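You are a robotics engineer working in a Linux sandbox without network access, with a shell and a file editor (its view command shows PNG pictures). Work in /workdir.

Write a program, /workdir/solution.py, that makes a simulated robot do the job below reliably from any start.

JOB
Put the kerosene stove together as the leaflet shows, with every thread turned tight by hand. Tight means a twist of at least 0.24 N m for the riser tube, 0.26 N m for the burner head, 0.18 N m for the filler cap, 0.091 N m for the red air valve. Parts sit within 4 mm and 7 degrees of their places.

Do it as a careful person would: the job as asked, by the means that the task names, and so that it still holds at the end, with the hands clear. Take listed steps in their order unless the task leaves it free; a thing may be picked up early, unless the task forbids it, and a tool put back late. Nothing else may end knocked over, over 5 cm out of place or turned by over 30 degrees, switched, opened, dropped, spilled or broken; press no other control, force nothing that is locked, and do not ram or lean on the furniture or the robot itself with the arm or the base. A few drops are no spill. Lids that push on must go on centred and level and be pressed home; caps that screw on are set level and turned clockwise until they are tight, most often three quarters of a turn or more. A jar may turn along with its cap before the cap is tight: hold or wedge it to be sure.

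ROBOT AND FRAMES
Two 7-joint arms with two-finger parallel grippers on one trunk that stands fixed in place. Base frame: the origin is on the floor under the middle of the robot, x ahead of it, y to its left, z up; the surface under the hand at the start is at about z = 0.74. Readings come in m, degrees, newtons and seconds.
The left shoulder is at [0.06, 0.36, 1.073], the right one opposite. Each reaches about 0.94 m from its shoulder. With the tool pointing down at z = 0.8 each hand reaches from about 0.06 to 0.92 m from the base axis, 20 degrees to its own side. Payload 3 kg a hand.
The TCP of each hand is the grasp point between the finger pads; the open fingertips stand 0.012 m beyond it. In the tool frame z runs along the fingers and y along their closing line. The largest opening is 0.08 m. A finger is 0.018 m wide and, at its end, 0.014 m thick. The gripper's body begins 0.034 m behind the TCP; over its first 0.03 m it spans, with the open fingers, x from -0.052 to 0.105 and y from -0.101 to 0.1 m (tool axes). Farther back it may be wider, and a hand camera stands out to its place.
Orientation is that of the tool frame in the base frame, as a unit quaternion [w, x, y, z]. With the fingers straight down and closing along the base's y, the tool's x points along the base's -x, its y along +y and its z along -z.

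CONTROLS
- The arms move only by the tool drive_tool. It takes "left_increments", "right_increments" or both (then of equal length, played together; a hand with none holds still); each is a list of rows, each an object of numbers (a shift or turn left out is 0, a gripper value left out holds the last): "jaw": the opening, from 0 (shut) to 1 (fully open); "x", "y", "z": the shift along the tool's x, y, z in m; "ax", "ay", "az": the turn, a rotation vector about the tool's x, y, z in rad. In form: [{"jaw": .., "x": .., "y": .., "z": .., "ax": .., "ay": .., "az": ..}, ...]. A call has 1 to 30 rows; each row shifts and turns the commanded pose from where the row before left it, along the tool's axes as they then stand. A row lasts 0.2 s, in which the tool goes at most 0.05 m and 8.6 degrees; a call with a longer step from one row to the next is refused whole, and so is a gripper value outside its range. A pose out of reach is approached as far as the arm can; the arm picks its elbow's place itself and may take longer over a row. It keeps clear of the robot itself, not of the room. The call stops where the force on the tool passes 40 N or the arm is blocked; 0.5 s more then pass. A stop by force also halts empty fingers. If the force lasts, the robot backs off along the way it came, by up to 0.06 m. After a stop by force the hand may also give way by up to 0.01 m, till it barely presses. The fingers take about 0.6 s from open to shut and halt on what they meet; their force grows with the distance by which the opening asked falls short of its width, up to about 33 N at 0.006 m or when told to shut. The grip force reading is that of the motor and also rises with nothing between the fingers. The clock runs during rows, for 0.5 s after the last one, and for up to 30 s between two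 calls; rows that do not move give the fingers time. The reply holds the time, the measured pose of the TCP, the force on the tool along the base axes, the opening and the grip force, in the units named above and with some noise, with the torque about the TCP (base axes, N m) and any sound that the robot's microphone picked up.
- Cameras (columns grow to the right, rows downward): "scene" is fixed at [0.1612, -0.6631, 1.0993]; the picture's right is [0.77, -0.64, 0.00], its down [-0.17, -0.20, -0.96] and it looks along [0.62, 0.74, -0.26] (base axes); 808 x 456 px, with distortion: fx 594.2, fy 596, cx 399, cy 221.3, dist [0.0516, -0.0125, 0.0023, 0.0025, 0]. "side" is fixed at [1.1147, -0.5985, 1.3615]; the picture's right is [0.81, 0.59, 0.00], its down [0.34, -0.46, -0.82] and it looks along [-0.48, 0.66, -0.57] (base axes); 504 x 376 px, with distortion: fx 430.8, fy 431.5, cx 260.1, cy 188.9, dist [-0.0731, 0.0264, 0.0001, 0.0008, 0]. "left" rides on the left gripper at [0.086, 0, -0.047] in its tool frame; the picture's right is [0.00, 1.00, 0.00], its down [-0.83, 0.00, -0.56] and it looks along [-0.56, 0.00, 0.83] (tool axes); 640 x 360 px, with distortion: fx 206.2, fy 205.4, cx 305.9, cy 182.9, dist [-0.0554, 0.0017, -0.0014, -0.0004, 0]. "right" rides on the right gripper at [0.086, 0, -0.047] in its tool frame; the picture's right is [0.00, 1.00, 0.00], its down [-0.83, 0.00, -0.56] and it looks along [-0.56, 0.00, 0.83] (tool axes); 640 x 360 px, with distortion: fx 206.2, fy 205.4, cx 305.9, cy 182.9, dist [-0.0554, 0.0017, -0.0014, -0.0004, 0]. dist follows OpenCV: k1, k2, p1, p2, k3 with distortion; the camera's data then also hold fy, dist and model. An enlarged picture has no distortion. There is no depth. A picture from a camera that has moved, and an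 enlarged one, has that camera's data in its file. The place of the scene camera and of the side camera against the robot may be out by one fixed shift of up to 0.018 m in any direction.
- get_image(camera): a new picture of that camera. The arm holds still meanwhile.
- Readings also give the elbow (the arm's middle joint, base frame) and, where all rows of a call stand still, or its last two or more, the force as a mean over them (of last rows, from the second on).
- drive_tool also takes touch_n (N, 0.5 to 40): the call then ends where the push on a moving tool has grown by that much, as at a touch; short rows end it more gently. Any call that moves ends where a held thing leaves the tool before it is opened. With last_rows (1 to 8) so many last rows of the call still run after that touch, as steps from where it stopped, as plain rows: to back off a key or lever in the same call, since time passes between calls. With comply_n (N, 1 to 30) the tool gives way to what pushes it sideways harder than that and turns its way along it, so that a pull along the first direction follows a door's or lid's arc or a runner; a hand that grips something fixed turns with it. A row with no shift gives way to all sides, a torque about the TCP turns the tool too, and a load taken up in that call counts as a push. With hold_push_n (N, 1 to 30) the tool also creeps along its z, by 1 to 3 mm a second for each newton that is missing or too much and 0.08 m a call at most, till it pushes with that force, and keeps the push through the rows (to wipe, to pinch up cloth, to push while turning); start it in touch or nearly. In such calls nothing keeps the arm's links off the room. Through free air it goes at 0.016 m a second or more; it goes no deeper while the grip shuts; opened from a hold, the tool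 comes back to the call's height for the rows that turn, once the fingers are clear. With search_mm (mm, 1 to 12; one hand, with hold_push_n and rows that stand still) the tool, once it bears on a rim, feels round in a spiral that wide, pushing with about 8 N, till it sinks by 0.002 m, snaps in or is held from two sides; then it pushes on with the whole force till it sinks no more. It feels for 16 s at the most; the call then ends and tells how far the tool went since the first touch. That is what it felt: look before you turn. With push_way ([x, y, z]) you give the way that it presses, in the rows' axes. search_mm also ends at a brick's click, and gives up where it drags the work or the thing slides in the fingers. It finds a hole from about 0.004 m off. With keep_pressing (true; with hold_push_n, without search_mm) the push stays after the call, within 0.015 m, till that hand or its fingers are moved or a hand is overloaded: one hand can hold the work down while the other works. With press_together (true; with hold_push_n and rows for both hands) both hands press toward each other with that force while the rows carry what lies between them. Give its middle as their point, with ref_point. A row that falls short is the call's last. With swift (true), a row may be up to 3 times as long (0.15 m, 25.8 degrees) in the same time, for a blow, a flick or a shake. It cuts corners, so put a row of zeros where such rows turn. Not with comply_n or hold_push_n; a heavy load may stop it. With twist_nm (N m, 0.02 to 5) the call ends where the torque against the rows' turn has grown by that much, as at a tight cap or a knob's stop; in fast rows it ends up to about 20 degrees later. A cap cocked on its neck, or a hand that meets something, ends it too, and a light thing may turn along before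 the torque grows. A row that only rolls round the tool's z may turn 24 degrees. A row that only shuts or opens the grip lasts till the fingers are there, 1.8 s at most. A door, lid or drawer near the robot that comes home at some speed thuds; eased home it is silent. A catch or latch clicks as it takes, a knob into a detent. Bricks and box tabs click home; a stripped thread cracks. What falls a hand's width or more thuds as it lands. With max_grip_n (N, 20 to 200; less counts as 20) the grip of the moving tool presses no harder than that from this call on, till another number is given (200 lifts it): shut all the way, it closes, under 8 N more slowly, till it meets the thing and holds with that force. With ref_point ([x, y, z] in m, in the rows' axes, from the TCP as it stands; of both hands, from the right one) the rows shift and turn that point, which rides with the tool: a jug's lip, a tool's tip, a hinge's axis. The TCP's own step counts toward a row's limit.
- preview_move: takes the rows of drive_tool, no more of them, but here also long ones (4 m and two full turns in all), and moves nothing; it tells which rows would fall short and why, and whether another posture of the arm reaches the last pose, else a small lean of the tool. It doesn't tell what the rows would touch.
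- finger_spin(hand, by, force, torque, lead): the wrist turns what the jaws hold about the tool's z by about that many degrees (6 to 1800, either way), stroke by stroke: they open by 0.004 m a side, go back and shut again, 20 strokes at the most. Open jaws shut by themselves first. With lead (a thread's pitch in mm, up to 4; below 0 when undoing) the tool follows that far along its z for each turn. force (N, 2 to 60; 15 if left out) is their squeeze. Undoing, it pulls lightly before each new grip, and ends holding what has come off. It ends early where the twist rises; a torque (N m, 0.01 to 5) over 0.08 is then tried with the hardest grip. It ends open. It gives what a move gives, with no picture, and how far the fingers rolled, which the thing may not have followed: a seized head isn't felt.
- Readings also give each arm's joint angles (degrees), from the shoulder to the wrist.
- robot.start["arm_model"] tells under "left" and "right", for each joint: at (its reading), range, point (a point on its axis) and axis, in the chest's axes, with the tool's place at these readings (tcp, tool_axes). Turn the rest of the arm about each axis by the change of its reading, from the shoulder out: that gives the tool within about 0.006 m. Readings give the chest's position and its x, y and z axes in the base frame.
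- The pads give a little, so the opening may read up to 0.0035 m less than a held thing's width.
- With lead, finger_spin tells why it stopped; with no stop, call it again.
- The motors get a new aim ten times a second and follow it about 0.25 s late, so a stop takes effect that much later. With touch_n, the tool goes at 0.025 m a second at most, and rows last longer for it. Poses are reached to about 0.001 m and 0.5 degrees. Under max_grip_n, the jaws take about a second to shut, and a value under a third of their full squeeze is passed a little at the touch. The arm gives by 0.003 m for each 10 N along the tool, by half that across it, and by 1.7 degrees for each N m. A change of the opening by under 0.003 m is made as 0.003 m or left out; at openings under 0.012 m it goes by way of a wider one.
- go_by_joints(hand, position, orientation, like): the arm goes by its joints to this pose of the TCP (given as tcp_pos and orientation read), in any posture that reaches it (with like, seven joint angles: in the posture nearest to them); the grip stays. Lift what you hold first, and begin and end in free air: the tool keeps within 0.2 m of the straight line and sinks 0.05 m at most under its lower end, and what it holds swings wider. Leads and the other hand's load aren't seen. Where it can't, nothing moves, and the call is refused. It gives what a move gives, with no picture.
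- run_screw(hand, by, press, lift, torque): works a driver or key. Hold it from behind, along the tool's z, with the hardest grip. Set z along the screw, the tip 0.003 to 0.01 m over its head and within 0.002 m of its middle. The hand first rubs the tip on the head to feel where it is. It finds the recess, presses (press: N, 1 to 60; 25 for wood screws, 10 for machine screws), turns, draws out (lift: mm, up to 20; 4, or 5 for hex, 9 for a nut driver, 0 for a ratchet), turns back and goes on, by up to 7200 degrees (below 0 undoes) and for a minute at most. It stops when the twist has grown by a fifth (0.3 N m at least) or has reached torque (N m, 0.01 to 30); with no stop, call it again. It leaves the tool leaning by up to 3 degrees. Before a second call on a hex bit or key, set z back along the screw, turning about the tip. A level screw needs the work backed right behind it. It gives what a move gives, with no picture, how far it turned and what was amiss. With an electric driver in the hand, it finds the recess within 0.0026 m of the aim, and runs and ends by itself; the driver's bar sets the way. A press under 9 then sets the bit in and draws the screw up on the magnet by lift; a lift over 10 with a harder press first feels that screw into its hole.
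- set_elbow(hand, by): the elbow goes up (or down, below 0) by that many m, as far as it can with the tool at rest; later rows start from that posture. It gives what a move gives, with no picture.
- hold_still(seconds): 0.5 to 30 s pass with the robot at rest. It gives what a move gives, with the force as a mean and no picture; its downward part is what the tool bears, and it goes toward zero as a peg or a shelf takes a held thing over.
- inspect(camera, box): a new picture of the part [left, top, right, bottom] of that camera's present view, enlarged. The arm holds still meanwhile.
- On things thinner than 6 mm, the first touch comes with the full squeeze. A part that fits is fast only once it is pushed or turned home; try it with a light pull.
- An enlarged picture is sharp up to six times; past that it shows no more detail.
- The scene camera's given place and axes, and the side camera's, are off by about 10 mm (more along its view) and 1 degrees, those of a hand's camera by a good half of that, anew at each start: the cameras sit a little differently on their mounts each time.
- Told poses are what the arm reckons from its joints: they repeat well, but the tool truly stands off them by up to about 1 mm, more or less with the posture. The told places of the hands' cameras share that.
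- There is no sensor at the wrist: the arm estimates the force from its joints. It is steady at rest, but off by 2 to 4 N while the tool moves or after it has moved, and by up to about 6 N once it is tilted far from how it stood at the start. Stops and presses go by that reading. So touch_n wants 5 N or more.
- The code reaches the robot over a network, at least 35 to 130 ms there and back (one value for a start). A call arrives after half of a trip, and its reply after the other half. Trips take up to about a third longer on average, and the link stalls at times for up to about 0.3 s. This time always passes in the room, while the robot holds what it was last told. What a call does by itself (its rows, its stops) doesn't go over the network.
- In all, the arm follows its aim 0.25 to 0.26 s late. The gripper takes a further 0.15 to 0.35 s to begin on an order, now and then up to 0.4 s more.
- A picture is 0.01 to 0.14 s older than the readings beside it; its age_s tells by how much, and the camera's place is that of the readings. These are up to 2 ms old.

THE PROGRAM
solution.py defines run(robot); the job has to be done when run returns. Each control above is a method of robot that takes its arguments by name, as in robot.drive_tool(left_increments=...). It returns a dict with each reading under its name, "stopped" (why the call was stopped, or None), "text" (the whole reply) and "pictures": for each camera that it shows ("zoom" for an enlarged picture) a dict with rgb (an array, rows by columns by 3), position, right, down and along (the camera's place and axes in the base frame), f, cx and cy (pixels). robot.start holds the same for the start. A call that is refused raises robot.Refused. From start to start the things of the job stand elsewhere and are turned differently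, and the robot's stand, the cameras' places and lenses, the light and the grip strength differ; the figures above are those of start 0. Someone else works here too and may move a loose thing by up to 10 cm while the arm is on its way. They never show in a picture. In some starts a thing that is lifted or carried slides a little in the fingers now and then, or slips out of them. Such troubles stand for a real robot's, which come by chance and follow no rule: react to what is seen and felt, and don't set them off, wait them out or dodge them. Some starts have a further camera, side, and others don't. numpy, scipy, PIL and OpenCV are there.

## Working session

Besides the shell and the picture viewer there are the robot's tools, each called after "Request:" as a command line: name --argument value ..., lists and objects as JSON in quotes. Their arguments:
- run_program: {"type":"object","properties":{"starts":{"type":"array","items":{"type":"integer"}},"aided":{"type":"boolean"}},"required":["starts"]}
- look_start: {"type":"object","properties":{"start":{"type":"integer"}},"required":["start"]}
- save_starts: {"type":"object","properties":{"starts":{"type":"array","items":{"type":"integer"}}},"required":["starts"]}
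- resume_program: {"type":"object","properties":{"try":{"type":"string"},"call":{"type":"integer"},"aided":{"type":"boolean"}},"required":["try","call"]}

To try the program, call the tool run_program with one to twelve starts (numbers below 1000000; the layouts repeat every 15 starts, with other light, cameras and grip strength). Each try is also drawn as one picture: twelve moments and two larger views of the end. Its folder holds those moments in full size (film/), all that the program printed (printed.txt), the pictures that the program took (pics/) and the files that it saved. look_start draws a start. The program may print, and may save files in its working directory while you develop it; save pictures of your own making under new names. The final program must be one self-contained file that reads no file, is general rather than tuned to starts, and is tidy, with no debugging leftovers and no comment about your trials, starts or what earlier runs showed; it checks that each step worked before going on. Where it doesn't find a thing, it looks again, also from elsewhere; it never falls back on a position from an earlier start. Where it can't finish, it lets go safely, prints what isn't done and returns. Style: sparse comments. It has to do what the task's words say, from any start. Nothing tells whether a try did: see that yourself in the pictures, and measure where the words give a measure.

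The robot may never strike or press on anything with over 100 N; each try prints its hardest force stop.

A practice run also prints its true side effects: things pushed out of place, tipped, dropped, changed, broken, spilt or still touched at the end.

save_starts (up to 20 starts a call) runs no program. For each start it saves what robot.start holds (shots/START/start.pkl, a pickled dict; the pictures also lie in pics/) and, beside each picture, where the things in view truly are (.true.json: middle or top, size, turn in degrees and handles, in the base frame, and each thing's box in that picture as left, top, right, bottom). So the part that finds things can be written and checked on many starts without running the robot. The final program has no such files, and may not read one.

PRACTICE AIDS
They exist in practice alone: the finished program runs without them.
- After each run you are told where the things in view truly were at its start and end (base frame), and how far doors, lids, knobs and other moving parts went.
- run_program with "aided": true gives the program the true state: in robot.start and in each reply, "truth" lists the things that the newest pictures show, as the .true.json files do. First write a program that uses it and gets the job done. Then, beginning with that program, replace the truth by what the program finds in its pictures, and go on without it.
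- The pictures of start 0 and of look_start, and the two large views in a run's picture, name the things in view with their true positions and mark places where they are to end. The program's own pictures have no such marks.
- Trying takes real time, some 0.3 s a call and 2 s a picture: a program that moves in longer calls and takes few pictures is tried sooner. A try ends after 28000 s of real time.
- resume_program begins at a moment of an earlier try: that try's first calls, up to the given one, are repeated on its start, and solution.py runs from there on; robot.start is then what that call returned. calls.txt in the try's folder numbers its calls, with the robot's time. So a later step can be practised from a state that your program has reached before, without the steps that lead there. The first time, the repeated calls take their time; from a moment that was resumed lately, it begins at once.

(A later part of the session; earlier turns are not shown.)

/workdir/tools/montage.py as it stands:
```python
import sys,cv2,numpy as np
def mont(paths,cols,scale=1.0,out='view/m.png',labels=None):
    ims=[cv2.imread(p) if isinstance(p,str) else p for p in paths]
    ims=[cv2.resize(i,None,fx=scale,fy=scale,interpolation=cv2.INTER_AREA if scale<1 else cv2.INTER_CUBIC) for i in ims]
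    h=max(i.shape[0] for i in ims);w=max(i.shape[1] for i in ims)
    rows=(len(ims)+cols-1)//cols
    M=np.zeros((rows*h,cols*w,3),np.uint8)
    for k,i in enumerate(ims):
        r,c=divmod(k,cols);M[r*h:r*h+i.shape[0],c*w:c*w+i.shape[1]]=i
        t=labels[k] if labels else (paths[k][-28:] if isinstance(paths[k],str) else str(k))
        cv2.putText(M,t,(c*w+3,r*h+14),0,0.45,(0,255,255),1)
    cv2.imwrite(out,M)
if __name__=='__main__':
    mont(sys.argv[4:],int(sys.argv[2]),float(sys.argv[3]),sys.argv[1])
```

```bash
cd /workdir; cat src/g_world.py src/e_kin.py; cat dev/t_job.py dev/offline.py dev/rec.py tools/par.sh tools/build.sh
```

```text
# ---------------------------------------------------------------- what is on the table

class Thing:
    """`grips`: the stretches of its axis where the pads may hold it, as (from, to, width) in mm and, for a thing
    that is not round, the turn of the grip in degrees and its x and y."""

    def __init__(self, name, model, *grips, topples=True):
        self.name, self.model, self.grips = name, model, grips
        self.rests = sorted(model.rests, key=lambda T: -T[2, 2]) if topples else [EYE]
        self.local = None  # its pose in the room or, where it has one, on its base
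        self.base = None
        self.certainty = 0.0
        self.failures = collections.Counter()  # by hand and kind of grasp

    @property
    def T(self):
        if self.base is None:
            return self.local
        return None if self.base.T is None else self.base.T @ self.local

    @T.setter
    def T(self, T):
        self.local = T if self.base is None else inv(self.base.T) @ T

    @property
    def fitted(self):
        return self.base is not None and self.base.model is TANK

    def attach(self, base):
        T, self.base = self.T, base
        self.T = T

    def doubts(self, arm, grasps):
        return np.array([0.6 * self.failures[arm.side, g.kind] for g in grasps])

    @property
    def middle(self):
        return apply(self.T, self.model.centre)

    @property
    def upright(self):
        return self.T[2, 2] > np.cos(12 * DEG)


class World:
    def __init__(self):
        self.tank = Thing('tank', TANK, *((78.8, 88.8, 28, a, 0, 0) for a in range(0, 180, 15)), topples=False)
        self.strainer = Thing('strainer', STRAINER, (14, 23, 21))
        self.filler_cap = Thing('filler cap', FILLER_CAP, (0, 22.5, 32.7))
        self.valve = Thing('air valve', VALVE, (0, 9, 11.6, 0, 0, 0), (8.8, 13, 27.7, 90, 0, 0))
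        self.plunger = Thing('plunger', PLUNGER, (52.2, 61.8, 18.9), (32, 40.1, 24))
        self.riser = Thing('riser tube', RISER, (0.7, 26.2, 25.8))
        self.cup = Thing('spirit cup', SPIRIT_CUP, (0, 12, 50.2))
        self.burner = Thing('burner head', BURNER, (33, 42.5, 47.1), (30, 33, 58.2), (44, 48.5, 31))
        self.inner_cap = Thing('inner flame cap', INNER_CAP, (0, 13.6, 21))
        self.outer_cap = Thing('outer flame cap', OUTER_CAP, (0, 25.4, 39.4))
        self.guard = Thing('wind guard', WIND_GUARD, (0, 33.3, 57.4))
        self.guard.rests = self.guard.rests[:2]  # it looks the same upside down
        self.legs = [Thing(f'leg {k + 1}', LEG, (70, 146, 9.2)) for k in range(3)]
        self.ring = Thing('pan ring', PAN_RING, *((0, 9.6, 18.8, a, 0, 69.1) for a in range(30, 390, 60)))
        self.block = Thing('block', BLOCK, *((6, 26.5, 60, 0, x, 0) for x in (35, 60, 85, 110)), topples=False)
        self.leaflet = Thing('leaflet', LEAFLET, topples=False)
        self.things = [self.leaflet, self.block, self.tank, self.strainer, self.filler_cap, self.valve, self.plunger, self.riser,
                       self.cup, self.burner, self.inner_cap, self.outer_cap, self.guard, *self.legs, self.ring]
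        for leg, slot in zip(self.legs, SLOTS):
            leg.base, leg.local = self.block, slot
        self.top = np.zeros((0, 2))  # outline of the table's top, as far as it has been seen
        self.leaflet_views, self.leaflet_votes = [], 0.0

    def known(self, *skip):
        return [t for t in self.things if t.T is not None and t not in skip]

    def missing(self):
        return [t for t in self.things if t.local is None]

    def solids(self, *skip):
        return [(t.model, t.T) for t in self.known(*skip)]

    def cloud(self, *skip):
        return np.concatenate([np.zeros((0, 3))] + [apply(T, model.cloud) for model, T in self.solids(*skip)])

    def group(self, *things):
        """The things with all that stands on them."""
        return [t for t in self.things if t in things or t.base in things]

    def inset(self, points):
        """How far the points are inside the table's edges."""
        planes = ConvexHull(self.top).equations
        return -(np.asarray(points)[..., :2] @ planes[:, :2].T + planes[:, 2]).max(-1)

    def forget(self, thing):
        thing.base = thing.local = None

    def table_in(self, view):
        """Masks of a whole picture: the bare table, and all within its outline."""
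        table = view.likeness('table') > 0.25
        _, labels, stats, _ = cv2.connectedComponentsWithStats(cv2.erode(np.uint8(table), np.ones((3, 3), np.uint8)))
        sure = np.isin(labels, 1 + np.flatnonzero(stats[1:, cv2.CC_STAT_AREA] > 2500))
        if not sure.any():
            return table, sure
        rim = cv2.convexHull(np.int32(np.argwhere(sure)[:, ::-1]))[:, 0]
        seen = view.on_level(rim, TABLE)[:, :2]
        self.top = np.r_[self.top, seen[norm(seen - view.eye[:2]) < 0.7]]
        return table, cv2.fillConvexPoly(np.zeros(table.shape, np.uint8), rim, 1) > 0

    def find_leaflet(self, view):
        """Adds the picture to the evidence for where the leaflet leans: paper on the board, table at its foot."""
        table, area = self.table_in(view)
        free = ~grown(covered(view, view.blinds), 3)
        paper = (view.likeness('paper') * area - 1.5 * table) * free
        board = np.array([(s * 0.19, y, s * 0.265) for s in (0.02, 0.06, 0.12, 0.2, 0.3, 0.45) for y in np.linspace(-0.2, 0.2, 11)])
        foot = board[:11] * EY - 0.008 * EX
        places, yaws = grid([0.12, 0.4, 0], 0.01) + [1.0, 0, TABLE], np.arange(-33, 34, 3) * DEG
        self.leaflet_views.append(view)
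        self.leaflet_votes += np.array([lookup(view, paper, apply(spin(a), board) + places[:, None]).sum(1)
                                        + 2 * lookup(view, table * free, apply(spin(a), foot) + places[:, None]).sum(1) for a in yaws])
        a, p = np.unravel_index(self.leaflet_votes.argmax(), self.leaflet_votes.shape)
        if self.leaflet_votes[a, p] > 28:
            slack = [0.01, 0.01, 1e-4, 1e-4, 1e-4, 0.04]
            self.leaflet.T = refine(self.leaflet_views, LEAFLET, pose(places[p]) @ spin(yaws[a]), slack, widths=(4, 3, 2, 1.3))[0]
        dbg('leaflet', self.leaflet_votes[a, p], places[p], yaws[a] / DEG, self.leaflet.T is not None and (self.leaflet.T[:3, 3] / MM, heading(self.leaflet.T[:3, 0]) / DEG))  #D

    def blobs(self, view):
        """Patches of a whole picture that are neither table nor a known thing, largest first."""
        table, area = self.table_in(view)
        strange = area & ~table & ~grown(covered(view, self.solids() + view.blinds, 2), 4)
        count, labels = cv2.connectedComponents(cv2.morphologyEx(np.uint8(strange), cv2.MORPH_OPEN, np.ones((3, 3), np.uint8)))
        out = []
        for k in range(1, count):
            points = view.on_level(np.argwhere(labels == k)[:, ::-1], TABLE + 0.01)
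            middle = np.median(points, 0)
            size = len(points) * view.pixel_size(middle) ** 2
            if size > 70 * MM ** 2 and norm(middle - view.eye) < 0.62:
                out.append((size, points))
        return [points for _, points in sorted(out, key=lambda b: -b[0])]

    def recognise(self, view, blob, things):
        """Which of the things the blob is: a list of (certainty, thing, pose), best first."""
        others = self.solids()
        known = covered(view, others + view.blinds, 4) > 0
        near = np.zeros(known.shape, np.uint8)
        for pixel in np.round(view.project(blob[::len(blob) // 3000 + 1])).astype(int):
            cv2.circle(near, tuple(map(int, pixel)), int(5 * MM / view.pixel_size(blob.mean(0))) + 2, 1, -1)
        odd = (1 - view.likeness('table')) * near * ~known
        gains = {p: view.likeness(p) * odd for p in PAINTS}
        total = max(odd.sum(), 1.0)
        rough = [(*match, thing) for thing in things if max(gains[s.paint].sum() for s in thing.model.solids) > 0.15 * total
                 for match in (self.match_colours(view, blob, thing.model, rest, gains, known) for rest in thing.rests)]
        rough.sort(key=lambda r: -r[0])
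        out = []
        for gain, guesses, thing in rough[:6]:
            if gain > max(0.45 * rough[0][0], 0):
                reach, tilt = max(4 * MM, 0.07 * thing.model.radius), (0.05 if thing is self.tank else 0.015)
                T, edges = locate([view], thing.model, guesses, [reach, reach, 0], [reach, reach, 1.5 * MM, tilt, tilt, 0.15], others)
                share, colours = colour_fit(view, thing.model, T, others)
                points, _, area = sample(view, thing.model, T)
                explains = min(lookup(view, odd, points).sum() * area / total, 1.0)
                if edges > 0.25 and colours > 0.4 and share > 0.45:
                    out.append((edges + 0.5 * colours + 0.7 * explains + 0.06 * (T[2, 2] > 0.9), thing, T))
        return sorted(out, key=lambda r: -r[0])

    @staticmethod
    def match_colours(view, blob, model, rest, gains, known):
        """Slides the model over the blob at all turns. Returns the best gain and the poses that come near it."""
        period = 2 * np.pi if abs(rest[2, 2]) < 0.99 else 2 * np.pi / model.folds if model.folds else 0
        rest = shifted(rest, -apply(rest, model.centre) * [1, 1, 0])
        spread = view.on_level(view.project(blob), TABLE + apply(rest, model.centre)[2])
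        low, high = np.percentile(spread, [1, 99], axis=0)
        step = max(model.radius / 3.5, norm(high - low) / 25)
        found = []
        for yaw in np.arange(0, period, 12 * DEG) if period else [0.0]:
            T = pose([*(low + high)[:2] / 2, TABLE]) @ spin(yaw) @ rest
            points, paints, area = sample(view, model, T, 120)
            best, gain = np.zeros(3), 0.0
            for shifts in grid([*((high - low)[:2] / 2 + step), 0], step), grid([step, step, 0], step / 3.01):
                moved = points + (best + shifts)[:, None]
                scores = sum(lookup(view, gains[p], moved[:, paints == p]).sum(1) for p in set(paints))
                scores = area * (scores - 0.35 * (~lookup(view, known, moved, True)).sum(1))
                best, gain = best + shifts[scores.argmax()], scores.max()
            found.append((gain, shifted(T, best)))
        best = max(gain for gain, _ in found)
        finer = np.arange(-5, 6, 2) * DEG if model.radius > 0.06 and period else [0.0]
        return best, [turned(T, EZ * a, apply(T, model.centre)) for gain, T in found if gain >= best - 0.2 * abs(best) for a in finer]

    def learn(self, view, blob):
        """Names the blob if it can. A better match takes a name over from a worse one."""
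        loose = [t for t in self.things[1:] if not t.base and (t.T is None or t not in (self.tank, self.block, *self.legs))]
        for certainty, thing, T in self.recognise(view, blob, loose)[:1]:
            if certainty > (1.15 if thing.T is None else thing.certainty):
                thing.T, thing.certainty = T, certainty
                return thing
        return None


# ---------------------------------------------------------------- the arm's kinematics

DOWN = np.diag([-1.0, 1.0, -1.0])
EASY_POSTURE = np.array([0, 35, 0, 90, 0, 60, -45]) * DEG
POSTURE_WEIGHT = np.array([0.0, 0.0, 1.0, 0.0, 0.5, 0.0, 0.0])

# balls that fill the forearm: from the wrist toward the elbow, along the wrist's axis, toward the hand, and their radius
FOREARM = np.array([(0, -10, 0, 44), (0, 35, 0, 44), (0, 85, 0, 44), (0, 0, 44, 44), (55, 88, 0, 38), (110, 78, 0, 38),
                    (165, 50, 0, 46), (215, 10, 0, 54), (270, 0, 0, 56), (330, 0, 0, 62)]) * MM
UNDERSIDE = np.array([np.sin(a) * bearing(b) - np.cos(a) * EZ for a, n in ((0, 1), (0.7, 7), (1.4, 11))
                      for b in np.arange(n) * 2 * np.pi / n])


def aimed(yaw, pitch=0.0):
    """Tool axes, fingers down. The camera faces `yaw`; a positive pitch leans the fingers that way."""
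    return rot(EZ * yaw) @ DOWN @ rot(-EY * pitch)


class Chain:
    """The joints of one arm. All methods take many postures at once."""

    def __init__(self, told, chest):
        self.zero = np.array(told['at']) * DEG
        self.points = apply(chest, told['point'])
        self.axes = unit(told['axis']) @ chest[:3, :3].T
        self.tool = chest @ pose(told['tcp'], Rotation.from_matrix(np.array(told['tool_axes']).T).as_matrix())
        self.low, self.high = np.array(told['range']).T * DEG + np.array([[4 * DEG], [-4 * DEG]])
        self.low[[3, 5]] = np.maximum(self.low[[3, 5]], [29 * DEG, 12 * DEG])  # stay off the stretched elbow and wrist
        self.shoulder = self.points[1]

    def may_reach(self, goals):
        """A quick test by the length of the arm."""
        wrist = apply(inv(self.tool), self.points[4])
        shoulder = np.einsum('...ji,...j->...i', goals[..., :3, :3], self.shoulder - goals[..., :3, 3])
        span = np.hypot(norm(shoulder[..., :2]) - norm(wrist[:2]), shoulder[..., 2] - wrist[2])
        return span < norm(self.points[[1, 4]] - self.points[3]).sum()

    def forward(self, q):
        """Tool poses, and the points and axes of the joints."""
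        R, p = np.tile(np.eye(3), (len(q), 1, 1)), np.zeros((len(q), 3))
        points, axes = [], []
        for k, (point, axis) in enumerate(zip(self.points, self.axes)):
            points.append(p + R @ point)
            axes.append(R @ axis)
            K, a = np.cross(np.eye(3), axis), (q[:, k] - self.zero[k])[:, None, None]
            R = R @ (np.eye(3) + np.sin(a) * K + (1 - np.cos(a)) * (K @ K))
            p = points[-1] - R @ point
        T = np.tile(EYE, (len(q), 1, 1))
        T[:, :3, :3], T[:, :3, 3] = R, p
        return T @ self.tool, np.stack(points, 1), np.stack(axes, 1)

    def forearm(self, q):
        """Points on the underside of the forearm and the wrist."""
        _, points, axes = self.forward(q)
        frame = np.stack([axes[:, 4], axes[:, 5], np.cross(axes[:, 5], axes[:, 6])], 1)
        frame[:, ::2] *= np.sign(((points[:, 3::3] - points[:, 5:6]) * frame[:, ::2]).sum(2, keepdims=True))
        centres = points[:, 5:6] + FOREARM[:, :3] @ frame
        return (centres[:, :, None] + FOREARM[:, 3, None, None] * UNDERSIDE).reshape(len(q), -1, 3)

    def follow(self, goals, q, rounds=25, ease=0.0):
        """Postures near q that reach the goals, and whether they do."""
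        q = np.array(q)
        for k in range(rounds + 1):
            T, points, axes = self.forward(q)
            miss = np.c_[goals[:, :3, 3] - T[:, :3, 3], 0.3 * rotvec(goals[:, :3, :3] @ T[:, :3, :3].transpose(0, 2, 1))]
            if k == rounds or (not ease and np.abs(miss).max() < 0.05 * MM):
                return q, norm(miss) < 0.7 * MM
            J = np.concatenate([np.cross(axes, T[:, None, :3, 3] - points), 0.3 * axes], 2)
            miss *= np.minimum(1, 0.1 / np.maximum(norm(miss), 1e-9))[:, None]
            crowded = np.maximum(self.low + 0.3 - q, 0) - np.maximum(q - self.high + 0.3, 0)
            wish = (POSTURE_WEIGHT * (EASY_POSTURE - q) + 6 * crowded) * ease * (k < rounds - 8)
            free = np.ones_like(q)
            for _ in range(2):
                Jf = J * free[..., None]
                rest = miss - np.einsum('nji,nj->ni', Jf, wish)
                push = np.linalg.solve(Jf.transpose(0, 2, 1) @ Jf + 1e-4 * np.eye(6), rest[..., None])
                step = (Jf @ push)[..., 0] + wish * free
                free = free * ~(((q <= self.low) & (step < 0)) | ((q >= self.high) & (step > 0)))
            q = np.clip(q + step * np.minimum(1, 0.35 / np.maximum(np.abs(step).max(1), 1e-9))[:, None], self.low, self.high)

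    def solve(self, goals):
        """Easy postures for the goals, and whether they reach them."""
        goals = np.asarray(goals)
        q = np.tile(EASY_POSTURE, (len(goals), 1))
        wrist = goals[:, :3, 3] - 0.2 * goals[:, :3, 2] - self.shoulder
        ahead = self.forward(q[:1])[0][0, :3, 3] - self.shoulder
        q[:, 0] += np.sign(self.axes[0, 2]) * wrap(heading(wrist.T) - heading(ahead))
        T, _, axes = self.forward(q)
        twist = Rotation.from_matrix(T[:, :3, :3].transpose(0, 2, 1) @ goals[:, :3, :3]).as_quat()
        q[:, 6] += wrap(2 * np.arctan2(twist[:, 2], twist[:, 3])) * np.sign(axes[0, 6] @ T[0, :3, 2])
        return self.follow(goals, np.clip(q, self.low, self.high), 32, 0.15)

    def strain(self, q):
        """Zero for a comfortable posture, about one at a joint's end."""
        slack = np.minimum(q - self.low, self.high - q)
        return (np.maximum(1 - slack / (22 * DEG), 0) ** 2).sum(-1)
exec(open('/workdir/dev/offline.py').read())
LOG=[]
def dbg(*a,**k):
    if a[0] in('make way','shift','MISHAP'): LOG.append(' '.join(str(x.round().astype(int).tolist() if isinstance(x,np.ndarray) else x) for x in a).replace("'",''))
print=lambda *a,_p=print,**k: _p(*a,**k) if k else None
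def goto(self,q):
    arm=self.arm; load=apply(self.grip,self.held.model.cloud) if self.held else np.zeros((1,3))
    route(arm,q,Relief(self.world.cloud(self.held)),load); put(arm,q)
def put(arm,q):
    T=arm.chain.forward(q[None])[0][0]; r=arm.readings
    r[f'{arm.side}_joint angles']=q/DEG; r[f'{arm.side}_tcp_pos']=T[:3,3]; r[f'{arm.side}_orientation']=np.roll(Rotation.from_matrix(T[:3,:3]).as_quat(),1)
def amove(arm,goal,*a,**k):
    q,ok=arm.chain.follow(goal[None],arm.q[None]); put(arm,q[0])
Arm.move=amove; Arm.calibrate=lambda a:True
def jaw(arm,o): arm.readings[f'{arm.side}_opening']=o
Arm.jaw=jaw
def take(self,thing,tr):
    self.use(tr.arm); thing.T=tr.source; g=tr.source@tr.grasp.G
    self.reach(shifted(g,backing(g)*STAND_OFF),tr.pick); put(tr.arm,tr.pick); tr.arm.jaw(tr.grasp.width)
    thing.attach(None); self.held,self.grasp,self.width,self.grip=thing,tr.grasp,tr.grasp.width,inv(tr.grasp.G); self.last=tr
def release(self,T):
    self.arm.move(T@inv(self.grip)); self.held.T=T; self.held=None; self.arm.jaw(ajar(self.width)); self.arm.move(shifted(self.arm.T,backing(self.arm.T)*STAND_OFF))
def set_down(self,goal,near):
    t=self.held; self.reach(shifted(goal@inv(self.grip),EZ*.03),near); release(self,goal)
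    rest=min(t.rests,key=lambda T:abs(np.arccos(T[2,2])-np.arccos(np.clip(t.T[2,2],-1,1))))
    up=unit(t.T[2,:3]*[1,1,0] if abs(rest[2,2])<.99 else EX)*norm(rest[2,:2])+EZ*rest[2,2]
    T=turned(t.T,swing(t.T[:3,:3]@up,EZ),t.T[:3,3]); t.T=pose([*T[:2,3],TABLE+rest[2,3]],T[:3,:3])
    LOG.append(f'relay {t.name} {self.arm.side[0]}{self.last.cost:.1f} to {goal[:2,3].round(2)} tilt {np.arccos(np.clip(goal[2,2],-1,1))/DEG:.0f}')
def drag(self,thing,tr): self.take(thing,tr); release(self,tr.goal)
def place(self,step):
    tr=self.fetch(step); self.reach(tr.goal@lift(step.depth+.03)@inv(self.grip),tr.place); release(self,tr.goal@lift(-step.travel)); step.part.attach(self.world.tank)
    if tr.cost>1.5: LOG.append(f'({step.part.name} {tr.cost:.1f}/{tr.grasp.pitch/DEG:.0f})')
def tighten(self,step):
    p,s=self.plan_strokes(step); self.use(p.arm); self.reach(shifted(p.source@p.grasp.G,EZ*.045),p.pick); self.tight.add(step.part)
    if s<3: LOG.append(f'({step.part.name} stroke {s/DEG:.0f})')
Cell.travel=goto; Cell.take=take; Cell.set_down=set_down; Cell.drag=drag; Job.place=place; Job.tighten=tighten; Cell.survey=lambda *a:None
_p=Job.persist; Job.persist=lambda s,*a,tries=0:_p(s,*a,tries=2)
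if __name__=='__main__':
  for n in map(int,sys.argv[1:]):
    job=make_job(n%15,n//15); t0=time.time(); LOG.clear()
    if n%15==6: job.world.tank.T=turned(job.world.tank.T,-EY*5*DEG,np.array([.551,0,.754]))
    job.work()
    print(n,'OK' if all(map(job.done,job.steps.values())) else 'FAILED',round(time.time()-t0),'; '.join(LOG),flush=True)
exec(open('/workdir/tools/lib.py').read())
import time
NAMES={'stove tank':'tank','fuel strainer':'strainer','pump plunger':'plunger','copper spirit cup':'cup','inner flame cap':'inner_cap','outer flame cap':'outer_cap','wind guard':'guard','pan ring':'ring','filler cap':'filler_cap','red air valve':'valve','riser tube':'riser','burner head':'burner'}
def truth(s):
    out={}
    for f in glob.glob(f'/workdir/shots/{s}/pics/*.true.json'):
        for t in json.load(open(f))['things']: out[(t['name'],tuple(t['centre']))]=t
    return list(out.values())
class FakeRobot:
    def __init__(s,n): s.start=pickle.load(open(f'/workdir/shots/{n}/start.pkl','rb'))
def make_job(n,seed=0):
    rng=np.random.default_rng(seed*100+n)
    job=Job(FakeRobot(n)); w=job.world; tr=truth(n)
    for t in tr:
        if t['name'] in NAMES:
            th=getattr(w,NAMES[t['name']]); m=th.model
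            rest=min(th.rests,key=lambda T:abs(np.arccos(np.clip(T[2,2],-1,1))/DEG-t['tilt']))
            T=spin(t['yaw']*DEG if t['tilt']<20 else rng.uniform(0,6.28))@rest
            th.T=shifted(T,(np.array(t['centre'])-apply(T,(m.low+m.high)/2))*[1,1,0]+EZ*TABLE)
    legs=[t for t in tr if t['name']=='stove leg']; a=legs[0]['yaw']*DEG
    p=np.mean([t['centre'] for t in legs],0)
    if len(legs)<3: print('legs missing',n)
    w.block.T=pose([*(p+bearing(a)*0.055)[:2],TABLE])@spin(a)
    for l,s in zip(w.legs,SLOTS): l.T=w.block.T@s
    w.leaflet.T=pose([0.975,0.05,TABLE])
    w.top=np.array([(0.551,-.65),(0.551,.65),(1.25,.65),(1.25,-.65)])
    for t in w.things:
        if t.T is None: print('missing',n,t.name)
    return job


# dev: log and overlays
import pickle, time, os, re
np.set_printoptions(precision=2,suppress=True,linewidth=200,legacy='1.25')
CALLS=[0]; CLOCK=[0]; T0=time.time(); NV=[0]
_call=Arm.call
def _count(self,control,**k):
    r=_call(self,control,**k); CALLS[0]+=1; CLOCK[0]=r.get('clock',CLOCK[0]); return r
Arm.call=_count
def dbg(*a,view=None):
    tag=''
    if view:
        v,things,others=view; NV[0]+=1; tag=f'[v{NV[0]}]'; os.makedirs('v',exist_ok=True)
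        im=(255*(v.rgb[:,:,::-1]/255.)**0.75).astype('uint8')
        for m,T in things:
            for u,w in outline(v,m,T,others,7)[1]: cv2.circle(im,(int(round(u*4)),int(round(w*4))),4,(255,0,255),-1,cv2.LINE_AA,2)
        cv2.imwrite(f'v/{NV[0]}.jpg',im)
        with open(f'v/{NV[0]}.pkl','wb') as f: pickle.dump(dict(rgb=v.rgb,T=v.T,tool=v.tool,f=v.f,c=v.c,dist=v.dist,tone=v.table_tone,things=[T for m,T in things],others=[(MODELNAME(m),T) for m,T in others],name=MODELNAME(things[0][0]),opening=OPEN[0]),f)
    with open('log.txt','a') as f: print(re.sub(r' +',' ',' '.join(map(str,(f'#{CALLS[0]} {CLOCK[0]:.0f}s/{time.time()-T0:.0f}',*a,tag)))).replace('[ ','[').replace('array',''),file=f)
MODELNAME=lambda m: next((k for k,v in globals().items() if v is m),None)
OPEN=[0]
_view=Arm.view
def _rec(self,p): OPEN[0]=self.opening; return _view(self,p)
Arm.view=_rec
#!/bin/bash
# par.sh script args...: runs the script on two cores, half of the arguments each
export OMP_NUM_THREADS=1 OPENBLAS_NUM_THREADS=1; s=$1; shift; A=(); B=(); i=0
for x in "$@"; do if ((i++%2)); then B+=($x); else A+=($x); fi; done
timeout ${TMO:-550} python3 $s "${A[@]}" > /tmp/a.txt 2>&1 & timeout ${TMO:-550} python3 $s "${B[@]}" > /tmp/b.txt 2>&1; wait; cat /tmp/a.txt /tmp/b.txt
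#!/bin/bash
# build.sh [dev files...]
cd /workdir; cat src/*.py "$@" > solution.py; python3 -m py_compile solution.py && rm -rf __pycache__ && wc -l solution.py
```

```bash
cd /workdir; cat src/c_vision.py; cat tools/lib.py | head -40; cat dev/x_base.py | head -70
```

```text
# ---------------------------------------------------------------- measuring in pictures

MOUNT = pose([0.086, 0, -0.047], np.array([EY, -unit([0.8275, 0, 0.5614]), unit([-0.5614, 0, 0.8275])]).T)
WAYS = 8

# hues as a line through (red, blue) tones, their spread, and the darkest and lightest tone; all relative to the table
PAINTS = {
    'table': ([(-0.05, 0), (0.06, 0)], 0.055, -1.1, 0.6),
    'black': ([(0.14, 0.02), (0.33, 0.05)], 0.08, -3, -0.3),
    'grey': ([(0.22, 0), (0.35, 0.03)], 0.07, -0.45, 2),
    'steel': ([(0, 0), (0.35, 0.03), (0.25, -0.05), (0.6, -0.4)], 0.07, -1.0, 2),
    'blue': ([(-0.33, 0.27), (-0.1, 0.15), (-0.15, 0.3), (0.12, 0.19)], 0.07, -2, 1),
    'brass': ([(0.12, -0.35), (0.17, -0.7), (0.4, -0.65), (0.35, -0.3), (0.55, -0.8), (0.8, -1.6)], 0.11, -2, 2),
    'brown': ([(0.42, -0.24), (0.6, -0.4), (0.8, -0.65)], 0.1, -2, 0.3),
    'wood': ([(0.48, -0.27), (0.55, -0.4)], 0.08, -1.3, 0.5),
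    'copper': ([(0.35, -0.12), (0.8, -0.36), (1.3, -0.8)], 0.11, -2, 2),
    'red': ([(0.65, 0.03), (1.0, -0.02), (1.45, -0.1)], 0.13, -2, 1),
    'paper': ([(0.25, 0.05), (0.35, -0.05), (0.45, -0.3)], 0.1, -0.5, 2),
}


class View:
    """A picture with its camera. `mount` is the true place of a hand camera on its tool."""

    def __init__(self, picture, mount=MOUNT):
        axes = Rotation.from_matrix(np.array([picture[k] for k in ('right', 'down', 'along')]).T).as_matrix()
        self.tool = pose(picture['position'], axes) @ inv(MOUNT)
        self.T = self.tool @ mount
        self.rgb = np.ascontiguousarray(picture['rgb'][..., :3])
        self.size = np.array(self.rgb.shape[1::-1])
        self.f = np.array([picture['f'], picture.get('fy', picture['f'])], float)
        self.c = np.array([picture['cx'], picture['cy']], float)
        self.dist = np.array(picture.get('dist', np.zeros(5)), float)
        self.slopes = self.maps = None
        self.blinds = []  # the hand itself
        self.table_tone = np.zeros(3)

    @property
    def eye(self):
        return self.T[:3, 3]

    def project(self, points):
        return lens_project(apply(inv(self.T), points), self.f, self.c, self.dist)

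    def rays(self, pixels):
        K = np.array([[self.f[0], 0, self.c[0]], [0, self.f[1], self.c[1]], [0, 0, 1]])
        flat = cv2.undistortPoints(np.asarray(pixels, float).reshape(-1, 1, 2), K, self.dist)[:, 0]
        return unit(np.c_[flat, np.ones(len(flat))]) @ self.T[:3, :3].T

    def on_level(self, pixels, z):
        rays = self.rays(pixels)
        return self.eye + rays * ((z - self.eye[2]) / np.minimum(rays[:, 2], -1e-3))[:, None]

    def inside(self, pixels, margin=3):
        return ((pixels > margin) & (pixels < self.size - 1 - margin)).all(-1)

    def pixel_size(self, point):
        return max(abs((point - self.eye) @ self.T[:3, 2]), 0.02) / self.f[0]

    def tones(self):
        """Logarithms of the brightness, of red over green and of blue over green."""
        r, g, b = cv2.split(np.log(cv2.GaussianBlur(self.rgb.astype(np.float32), (0, 0), 0.8) + 6))
        return cv2.merge([(r + g + b) / 3, r - g, b - g])

    def likeness(self, paint):
        """From 0 to 1: how much each pixel looks like the paint."""
        hues, spread, darkest, lightest = PAINTS[paint]
        light, u, v = np.moveaxis(self.tones - self.table_tone.astype(np.float32), -1, 0)
        chart = np.full((400, 400), 255, np.uint8)
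        cv2.polylines(chart, [np.int32(np.array(hues) * 100 + 200)], False, 0)
        chart = np.exp(-0.5 * (cv2.distanceTransform(chart, cv2.DIST_L2, 5) / (100 * spread)) ** 2)
        near = cv2.remap(chart, u * 100 + 200, v * 100 + 200, cv2.INTER_LINEAR, borderMode=cv2.BORDER_REPLICATE)
        return near * np.clip(1 + 4 * np.minimum(light - darkest, lightest - light), 0, 1)

    def gradients(self):
        if self.slopes is None:
            r, g, b = cv2.split((self.rgb.astype(np.float32) / 255) ** 0.75 * 255)
            planes = [cv2.GaussianBlur(p, (0, 0), s) for p, s in
                      (((r + g + b) / 3, 0.9), ((r - g) * 0.9, 1.3), ((r + g - 2 * b) * 0.4, 1.3))]
            self.slopes = [cv2.Sobel(cv2.merge(planes), cv2.CV_32F, dx, 1 - dx, scale=1 / 8) for dx in (1, 0)]
            self.grain = max(0.8, 2.2 * float(np.percentile(norm(self.slopes[0][::3, ::3]), 40)))
        return self.slopes

    def strength(self, ridge):
        ridge = np.maximum(ridge, 0)
        return ridge / (ridge + self.grain)

    def edge_maps(self, blur):
        """For each direction a map of how near a sharp edge across it is, less the clutter round about."""
        if self.maps is None:
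            gx, gy = self.gradients()
            self.maps = []
            for k in range(WAYS):
                c, s = np.float32(np.cos(k * np.pi / WAYS)), np.float32(np.sin(k * np.pi / WAYS))
                across, along = norm(gx * c + gy * s), norm(gy * c - gx * s)
                self.maps.append(self.strength(across - cv2.GaussianBlur(across, (0, 0), 3) - 0.7 * along - 0.2 * self.grain))
        near = [cv2.GaussianBlur(m, (0, 0), blur) for m in self.maps]
        return np.array([(m - 0.7 * cv2.GaussianBlur(m, (0, 0), 3 * blur + 2)) * blur for m in near])

    def crossings(self, pixels, normals, reach):
        """The three strongest edges along each normal: their offsets and strengths."""
        s = np.arange(-reach - 5, reach + 5.1, 0.5)
        tangents = normals[:, ::-1] * [1, -1]
        slopes = [0, 0]
        for aside in (-1.5, 0, 1.5):
            at = ((pixels + aside * tangents)[:, None] + s[:, None] * normals[:, None]).astype(np.float32)
            for k, g in enumerate(self.gradients()):
                slopes[k] = slopes[k] + cv2.remap(g, at, None, cv2.INTER_LINEAR, borderMode=cv2.BORDER_REPLICATE) / 3
        across, along = (norm(slopes[0] * v[:, :1, None] + slopes[1] * v[:, 1:, None]) for v in (normals, tangents))
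        ridge = across - cv2.GaussianBlur(across, (31, 1), 6, sigmaY=0.01)
        left, mid, right = ridge[:, :-2], ridge[:, 1:-1], ridge[:, 2:]
        peak = (mid > left) & (mid >= right) & (np.abs(s[1:-1]) <= reach)
        strength = peak * self.strength(mid - 0.5 * along[:, 1:-1] - 0.2 * self.grain)
        offset = s[1:-1] + 0.25 * (left - right) / np.minimum(left - 2 * mid + right, -1e-9) * peak
        best = np.argsort(-strength, 1)[:, :3]
        return np.take_along_axis(offset, best, 1), np.take_along_axis(strength, best, 1)


def lens_project(local, f, c, dist):
    depth = np.maximum(local[..., 2], 1e-3)
    x, y = local[..., 0] / depth, local[..., 1] / depth
    if dist.any():
        r2 = np.minimum(x * x + y * y, 5.0)
        g = 1 + dist[0] * r2 + dist[1] * r2 ** 2
        x, y = (x * g + 2 * dist[2] * x * y + dist[3] * (r2 + 2 * x * x),
                y * g + dist[2] * (r2 + 2 * y * y) + 2 * dist[3] * x * y)
    return np.stack([x, y], -1) * f + c


def hidden(points, eye, things):
    rays = unit(eye - points)
    out = np.zeros(len(points), bool)
    for model, T in things:
        out |= model.hit(apply(inv(T), points), rays @ T[:3, :3])[0] < norm(eye - points)
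    return out


def outline(view, model, T, others=(), spacing=5):
    """The model's visible edge points, with their pixels and their normals in the picture."""
    step = spacing * view.pixel_size(apply(T, model.centre))
    points, tangents, outward, keep = model.edges(apply(inv(T), view.eye), step)
    points, tangents, outward = apply(T, points[keep]), tangents[keep] @ T[:3, :3].T, outward[keep] @ T[:3, :3].T
    pixels = view.project(points)
    keep = view.inside(pixels)
    keep[keep] = ~hidden(points[keep] + 0.15 * MM * outward[keep], view.eye, [(model, T), *others, *view.blinds])
    points, pixels = points[keep], pixels[keep]
    along = unit(view.project(points + 0.1 * MM * tangents[keep]) - pixels)
    return points, pixels, along[:, ::-1] * [1, -1]


def search(view, model, T, shifts, others=(), blur=2.0, maps=None):
    """How well the model's edges fit the picture at each of the shifts."""
    points, _, normals = outline(view, model, T, others)
    if len(points) < 10:
        return np.zeros(len(shifts))
    some = slice(None, None, len(points) // 250 + 1)
    way = np.round(np.arctan2(normals[some, 1], normals[some, 0]) * WAYS / np.pi).astype(int) % WAYS
    maps = view.edge_maps(blur) if maps is None else maps
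    scores = []
    for part in np.array_split(shifts, len(shifts) // 2000 + 1):
        pixels = view.project(points[some] + part[:, None])
        u, v = np.moveaxis(np.clip(np.round(pixels), 0, view.size - 1).astype(int), -1, 0)
        scores.append((maps[way, v, u] * view.inside(pixels, 0)).mean(1))
    return np.concatenate(scores)


def grid(reach, step, axes=np.eye(3)):
    ticks = [np.arange(-int(r / step), int(r / step) + 1) * step for r in reach]
    return np.stack(np.meshgrid(*ticks, indexing='ij'), -1).reshape(-1, 3) @ axes.T


def refine(views, model, T, slack, others=(), axes=np.eye(3), prior=None, widths=(3, 2, 1.3, 1)):
    """Fits the pose to the edges. `slack`: how far it may shift along and turn about the axes, from the prior."""
    prior = T if prior is None else prior
    about = apply(prior, model.centre)
    stiffness = np.diag(1 / np.asarray(slack, float) ** 2)
    quality = 0.0
    for width in widths:
        rows, centre = [], apply(T, model.centre)
        for view in views:
            points, pixels, normals = outline(view, model, T, others)
            if len(points) >= 10:
                grad = np.stack([((view.project(points + 1e-5 * a) - pixels) * normals).sum(1) / 1e-5 for a in np.eye(3)], 1)
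                rows.append((np.c_[grad @ axes, np.cross(points - centre, grad) @ axes],
                             *view.crossings(pixels, normals, 3 * width + 1)))
        if not rows:
            return T, 0.0
        J, offsets, strengths = map(np.concatenate, zip(*rows))
        drift = np.r_[(centre - about) @ axes, rotvec(T[:3, :3] @ prior[:3, :3].T) @ axes]
        x = np.zeros(6)
        for _ in range(5):
            like = strengths * np.exp(-0.5 * ((offsets - (J @ x)[:, None]) / width) ** 2)
            like /= like.sum(1, keepdims=True) + 0.25
            weight = min(1.0, 120 * len(rows) / len(J)) / width ** 2
            x = np.linalg.solve(weight * (J.T * like.sum(1)) @ J + stiffness,
                                weight * J.T @ (like * offsets).sum(1) - stiffness @ drift)
        quality = (strengths * np.exp(-0.5 * ((offsets - (J @ x)[:, None]) / 1.2) ** 2)).max(1).mean()
        T = shifted(turned(T, axes @ x[3:], centre), axes @ x[:3])
    return T, float(quality)


def locate(views, model, guesses, reach, slack, others=(), axes=np.eye(3), tries=3):
    """Searches round the guessed poses, then refines the best matches."""
    size = min(v.pixel_size(apply(guesses[0], model.centre)) for v in views)
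    cells = np.prod([2 * r / size for r in reach if r > 0]) ** (1 / np.count_nonzero(reach))
    blur = float(np.clip(cells / (70 if np.count_nonzero(reach) < 3 else 22), 1.5, 6))
    shifts = grid(reach, blur * size, axes)
    maps = [v.edge_maps(blur) for v in views]
    found = []
    for guess in guesses:
        scores = sum(search(v, model, guess, shifts, others, maps=m) for v, m in zip(views, maps))
        for _ in range(tries):
            k = scores.argmax()
            found.append((scores[k], shifted(guess, shifts[k])))
            scores[norm(shifts - shifts[k]) < 3.5 * blur * size] = -1
    found.sort(key=lambda f: -f[0])
    widths = (max(2.5, 1.3 * blur), 2, 1.3, 1)
    return max((refine(views, model, T, slack, others, axes, widths=widths) for _, T in found[:tries]), key=lambda f: f[1])


def sample(view, model, T, count=250):
    """Evenly spread points of the model as the camera sees it, their paints and the pixels that each stands for."""
    corners = view.project(apply(T, list(itertools.product(*zip(model.low, model.high)))))
    low, high = np.clip([corners.min(0), corners.max(0)], -view.size, 2 * view.size)
    step = max(np.sqrt(np.prod(high - low) / (3 * count)), 0.5)
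    pixels = np.mgrid[low[0]:high[0] + step:step, low[1]:high[1] + step:step].reshape(2, -1).T
    rays = view.rays(pixels)
    distance, which = model.hit(apply(inv(T), view.eye), rays @ T[:3, :3])
    on = which >= 0
    return view.eye + rays[on] * distance[on, None], np.array([s.paint for s in model.solids])[which[on]], step ** 2


def lookup(view, image, points, outside=0.0):
    pixels = view.project(points)
    u, v = np.moveaxis(np.clip(np.round(pixels), 0, view.size - 1).astype(int), -1, 0)
    return np.where(view.inside(pixels, 0), image[v, u], outside)


def covered(view, things, step=3):
    """Mask of the pixels in which one of the things is."""
    pixels = np.mgrid[step // 2:view.size[1]:step, step // 2:view.size[0]:step][::-1].transpose(1, 2, 0)
    rays = view.rays(pixels)
    mask = np.zeros(len(rays), np.uint8)
    for model, T in things:
        mask[np.isfinite(model.hit(apply(inv(T), view.eye), rays @ T[:3, :3])[0])] = 1
    return cv2.resize(mask.reshape(pixels.shape[:2]), tuple(view.size), interpolation=cv2.INTER_NEAREST)


def disc(radius):
    return cv2.getStructuringElement(cv2.MORPH_ELLIPSE, (2 * int(radius) + 1,) * 2)


def grown(mask, pixels):
    return cv2.dilate(np.uint8(mask), disc(pixels)) > 0


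def colour_fit(view, model, T, others=()):
    """The share of the model that is in view, and how well the colours there agree with it."""
    points, paints, _ = sample(view, model, T)
    seen = view.inside(view.project(points)) & ~hidden(points, view.eye, [*others, *view.blinds])
    if seen.sum() < 5:
        return 0.0, 0.0
    agree = sum(lookup(view, view.likeness(p), points[seen & (paints == p)]).sum() for p in set(paints[seen]))
    return seen.mean(), agree / seen.sum()
import pickle,sys,os,glob,json
sys.path.insert(0,'/workdir/tools')
from montage import mont
def load_src(g,upto='z'):
    for f in sorted(glob.glob('/workdir/src/*.py')):
        if os.path.basename(f)[0]<=upto: exec(compile(open(f).read(),f,'exec'),g)
load_src(globals(),os.environ.get('UPTO','y'))
np.set_printoptions(precision=2,suppress=True,linewidth=170)
def shots(run):
    S=pickle.load(open(f'{run}/shots.pkl','rb'))
    for s in S:
        if s['rgb'].ndim<3: s['rgb']=cv2.imdecode(s['rgb'],1)
    return S
def overlay(view,things,others=(),k=1,crop=None,gamma=0.75,spacing=4):
    im=(255*(view.rgb[:,:,::-1]/255.)**gamma).astype('uint8')
    im=cv2.resize(im,None,fx=k,fy=k,interpolation=cv2.INTER_CUBIC); allp=[]
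    for i,(m,T) in enumerate(things):
        _,px,_=outline(view,m,T,[t for j,t in enumerate(things) if j!=i]+list(others),spacing); allp.append(px)
        for u,v in (px+0.5)*k-0.5: cv2.circle(im,(int(round(u*4)),int(round(v*4))),4,[(255,0,255),(0,255,0),(0,255,255)][i%3],-1,cv2.LINE_AA,2)
    if crop:
        px=allp[0]
        if len(px)==0: return cv2.resize(im,(crop,crop))
        c=((px.min(0)+px.max(0))/2+0.5)*k; w=int(np.ptp(px,axis=0).max()*k*1.15)+8
        im=cv2.resize(cv2.getRectSubPix(im,(w,w),(float(c[0]),float(c[1]))),(crop,crop),interpolation=cv2.INTER_AREA)
    return im
def cropped(view,things,size=380,others=(),gamma=0.75):
    _,px,_=outline(view,*things[0])
    k=1 if len(px)==0 else float(np.clip(size/(np.ptp(px,axis=0).max()*1.15+4),0.5,6))
    return overlay(view,things,others,k,size,gamma,spacing=max(1.5,9/k))
def param_fit(items,p,sig,widths=(4,3,2,1.3,1,1),say=True):
    """items(p) -> list of (view, camT, model, T, others); p dict of params; sig dict of prior sigmas"""
    keys=list(sig); p0=dict(p); p=dict(p)
    def geom(p,fix=None):
        out=[]
        for n,(view,camT,model,T,others) in enumerate(items(p)):
            view.T=camT
            step=fix[n][0] if fix else 4*view.pixel_size(apply(T,model.solids[0].centre))
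            P,tg,ow,keep=model.edges(apply(inv(T),view.eye),step)
            P=apply(T,P); px=view.project(P)
            if fix:
import numpy as np, cv2, pickle, time, os
from scipy.spatial.transform import Rotation as Rot
def q2R(q): return Rot.from_quat([q[1],q[2],q[3],q[0]]).as_matrix()
def R2q(R):
    q=Rot.from_matrix(R).as_quat(); return [q[3],q[0],q[1],q[2]]
def rv(v): return Rot.from_rotvec(v).as_matrix()
DOWN=np.diag([-1.,1,-1])
def ori(yaw=0,pitch=0,roll=0):
    return rv([0,0,np.radians(yaw)])@DOWN@rv([0,-np.radians(pitch),0])@rv([np.radians(roll),0,0])
class X:
    def __init__(s,robot):
        s.r=robot; s.st=dict(robot.start); s.shots=[]
    def call(s,name,**k):
        r=getattr(s.r,name)(**k); s.st.update({a:b for a,b in r.items() if a!='pictures'}); return r
    def pose(s,h): return np.array(s.st[h+'_tcp_pos']),q2R(s.st[h+'_orientation'])
    def rows(s,h,p1,R1,step=0.045,rot=8.0,jaw=None):
        p0,R0=s.pose(h); p1=np.array(p1,float)
        w=Rot.from_matrix(R0.T@R1).as_rotvec()
        n=int(max(1,np.ceil(np.linalg.norm(p1-p0)/step),np.ceil(np.degrees(np.linalg.norm(w))/rot)))
        out=[]
        for i in range(n):
            d=(R0@rv(w*i/n)).T@((p1-p0)/n)
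            row=dict(x=d[0],y=d[1],z=d[2],ax=w[0]/n,ay=w[1]/n,az=w[2]/n)
            if jaw is not None: row['jaw']=jaw
            out.append({a:float(b) for a,b in row.items()})
        return out
    def move(s,h,p1,R1=None,step=0.045,rot=8.0,jaw=None,say=True,**k):
        if R1 is None: R1=s.pose(h)[1]
        rows=s.rows(h,p1,R1,step,rot,jaw)
        for i in range(0,len(rows),30):
            r=s.call('drive_tool',**{h+'_increments':rows[i:i+30]},**k)
            if r['stopped']: break
        p,R=s.pose(h)
        if say: print('move',h,np.round(p1,4),'err mm',np.round((p-p1)*1e3,1),'deg %.2f'%np.degrees(np.linalg.norm(Rot.from_matrix(R.T@R1).as_rotvec())),'q',s.st[h+'_joint angles'],'F',s.st[h+'_ft_force'],r['stopped'] or '', list(r['pictures']))
        return r
    def jaw(s,h,w,**k):
        r=s.call('drive_tool',**{h+'_increments':[dict(jaw=w/0.08)]},**k); print('jaw',w,s.st[h+'_opening'],s.st[h+'_grip_force'],r['stopped'] or ''); return r
    def keep(s,r,h,tag):
        for c,p in r['pictures'].items():
            if c in (h,'zoom'):
                d=dict(p); d['tag']=tag; d['hand']=h; d['cam']=c; d['truth']=r.get('truth')
                if h in('left','right'): d['tp'],d['tR']=s.pose(h); d['opening']=s.st[h+'_opening']; d['q']=s.st[h+'_joint angles']
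                d['rgb']=cv2.imencode('.png',d['rgb'])[1]
                s.shots.append(d); return p
    def full(s,h,tag=''): return s.keep(s.call('get_image',camera=h),h,tag)
    def zoom(s,h,P,k,tag=''):
        c=s.r.start['pictures'][h] if not hasattr(s,'c0') else s.c0[h]
        if h in('left','right'):
            p,R=s.pose(h); v=R.T@(np.array(P)-p)-[0.086,0,-0.047]; v=np.array([[0,1,0],[-0.8275,0,-0.5614],[-0.5614,0,0.8275]])@v
        else: v=np.array([c['right'],c['down'],c['along']])@(np.array(P)-c['position'])
        x,y=v[:2]/v[2]; r2=x*x+y*y; g=1+c['dist'][0]*r2+c['dist'][1]*r2*r2
        u,vv=c['cx']+c['f']*x*g,c['cy']+c['fy']*y*g
        H,W=c['rgb'].shape[:2]; w,hh=W/k,H/k
        x0=min(max(0,u-w/2),W-w); y0=min(max(0,vv-hh/2),H-hh)
        return s.keep(s.call('inspect',camera=h,box=[x0,y0,x0+w,y0+hh]),h,tag)
    def save(s): pickle.dump(s.shots,open('shots.pkl','wb'))
CAM=np.array([0.086,0,-0.047]); ALONG=np.array([-0.5614,0,0.8275])
def still(x,h,n=3): return x.call('drive_tool',**{h+'_increments':[dict(x=0.0)]*n})
def look(x,h,P,yaw,pitch,d,size,tag,below=15):
    R=ori(yaw,pitch); ray=R@rv([0,-np.radians(below),0])@ALONG
    c=np.array(P)-ray*d; p=c-R@CAM
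    low=min((p+R@[a,b,z])[2] for a in(-0.052,0.105) for b in (-0.1,0.1) for z in(-0.034,-0.064))
    print(tag,'tcp',np.round(p,3),'lowest body',round(low,3))
    x.move(h,p,R,say=False); still(x,h)
    e=np.linalg.norm(x.pose(h)[0]-p)
    if e>0.003: print('   short',e)
    x.zoom(h,P,min(6,max(1.0,360/206*d/size)),tag)
```

View /workdir/start0/pics/000_scene.png

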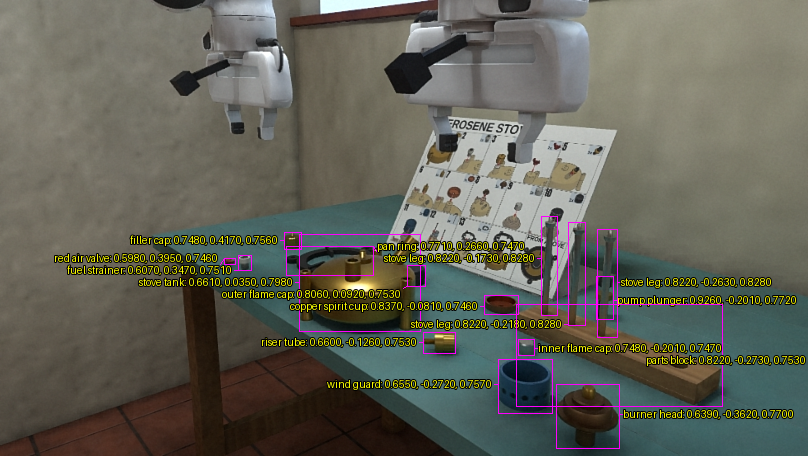

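```bash
cd /workdir; ls runs; ls view | tail -30; cat dev/t_plan2.py; sed -n 1,40p dev/m_fing.py
```

```text
002_start7
003_start13
004_start13
005_start13
006_start13
007_start0
007_start15
007_start30
008_start16
008_start17
008_start18
008_start19
008_start20
008_start21
008_start22
008_start29
009_start16
010_start16
011_start16
012_start31
013_start2
m.png
m2.png
exec(open('/workdir/dev/offline.py').read())
def can(job,p,*skip):
    w=job.world; src=Site(spun(p,p.T),Relief(w.cloud(p,*skip))); sl=shortlist(p,src)
    return min(next(src.rate(a,sl)).min() for a in job.arms.values())<99
for n in map(int,sys.argv[1:]):
    job=make_job(n); w=job.world
    for st in leaflet_steps(w):
        p=st.part; seat=st.host.T@st.seat
        if not can(job,p):
            d=min(norm(p.middle[:2]-a.chain.shoulder[:2]) for a in job.arms.values())
            free=can(job,p,*w.things)
            groups={t.name:[t] for t in w.known(p) if not t.fitted and norm(t.middle-p.middle)<0.35 and t not in w.legs}
            groups['tank']=[w.tank]+[t for t in w.things if t.fitted]; groups['legs']=w.legs
            print(n,p.name,p.middle[:2].round(3),round(d,3),'free' if free else 'OUT OF REACH',[k for k,g in groups.items() if free and can(job,p,*g)],flush=True)
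        if os.environ.get("GROW"): p.T=seat@(spin(.3) if p is not w.ring else EYE); p.attach(w.tank)
exec(open('dev/m_tank.py').read().split("if __name__")[0])
PT=pickle.load(open('dev/p_tank.pkl','rb'))
def fingers(p,op):
    s=[]
    for a in (0,180):
        T=spin(a*DEG)@pose([0,op/2,0])
        s.append(Convex('x',[(sg*x,y,z) for sg in(-1,1) for y in(p['y0'],p['py']) for x,z in((p['px'],p['z0']),(p['px'],p['z1']-p['ch']),(p['px']-p['ch'],p['z1']))],T))
        s.append(Convex('x',[(sg*x,y,z) for sg in(-1,1) for x,z,ys in((p['cx'],p['z0'],(p['py'],p['cy0'])),(p['cx'],p['z1']-p['ch'],(p['py'],p['cy1'])),(p['cx']-p['ch'],p['z1'],(p['py'],p['cy1']))) for y in ys],T))
        s.append(Convex('x',[(sg*x,y,z) for sg in(-1,1) for x,z,ys in((p['sx'],p['z0'],(p['s0'],p['s1'])),(p['sx2'],-27,(p['s2'],p['s3']))) for y in ys],T))
    return Model(*s)
p=dict(y0=0.2,py=9.3,px=8.9,z0=-6.2,z1=11,ch=1,cx=8.9,cy0=14.6,cy1=14.2,sx=9.3,sx2=10.4,s0=8.3,s1=15.8,s2=18,s3=26)
sig={k:.7 for k in p}; sig['ch']=.1; sig['s2']=sig['s3']=2
for c in('left','right'):
    for i in range(6): p[f'{c}{i}']=PT[f'{c}{i}']; sig[f'{c}{i}']=.5 if i<3 else .1
ids=list(range(10))
for i in ids: V[i].tool=EYE
def items(p): return [(V[i],camT(p,S[i]['hand'],V[i]),fingers(p,round(S[i]['opening'],2)),EYE,[]) for i in ids]
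p=param_fit(items,p,sig,(6,5,4,3,2,2,1.3,1,1))
print([round(PT[f'{c}{i}'],2) for c in('left','right') for i in range(6)])
mont([overlay(V[i],[(fingers(p,round(S[i]['opening'],2)),EYE)],spacing=7) for i in (1,4,8)],3,1,'view/m.png')
```

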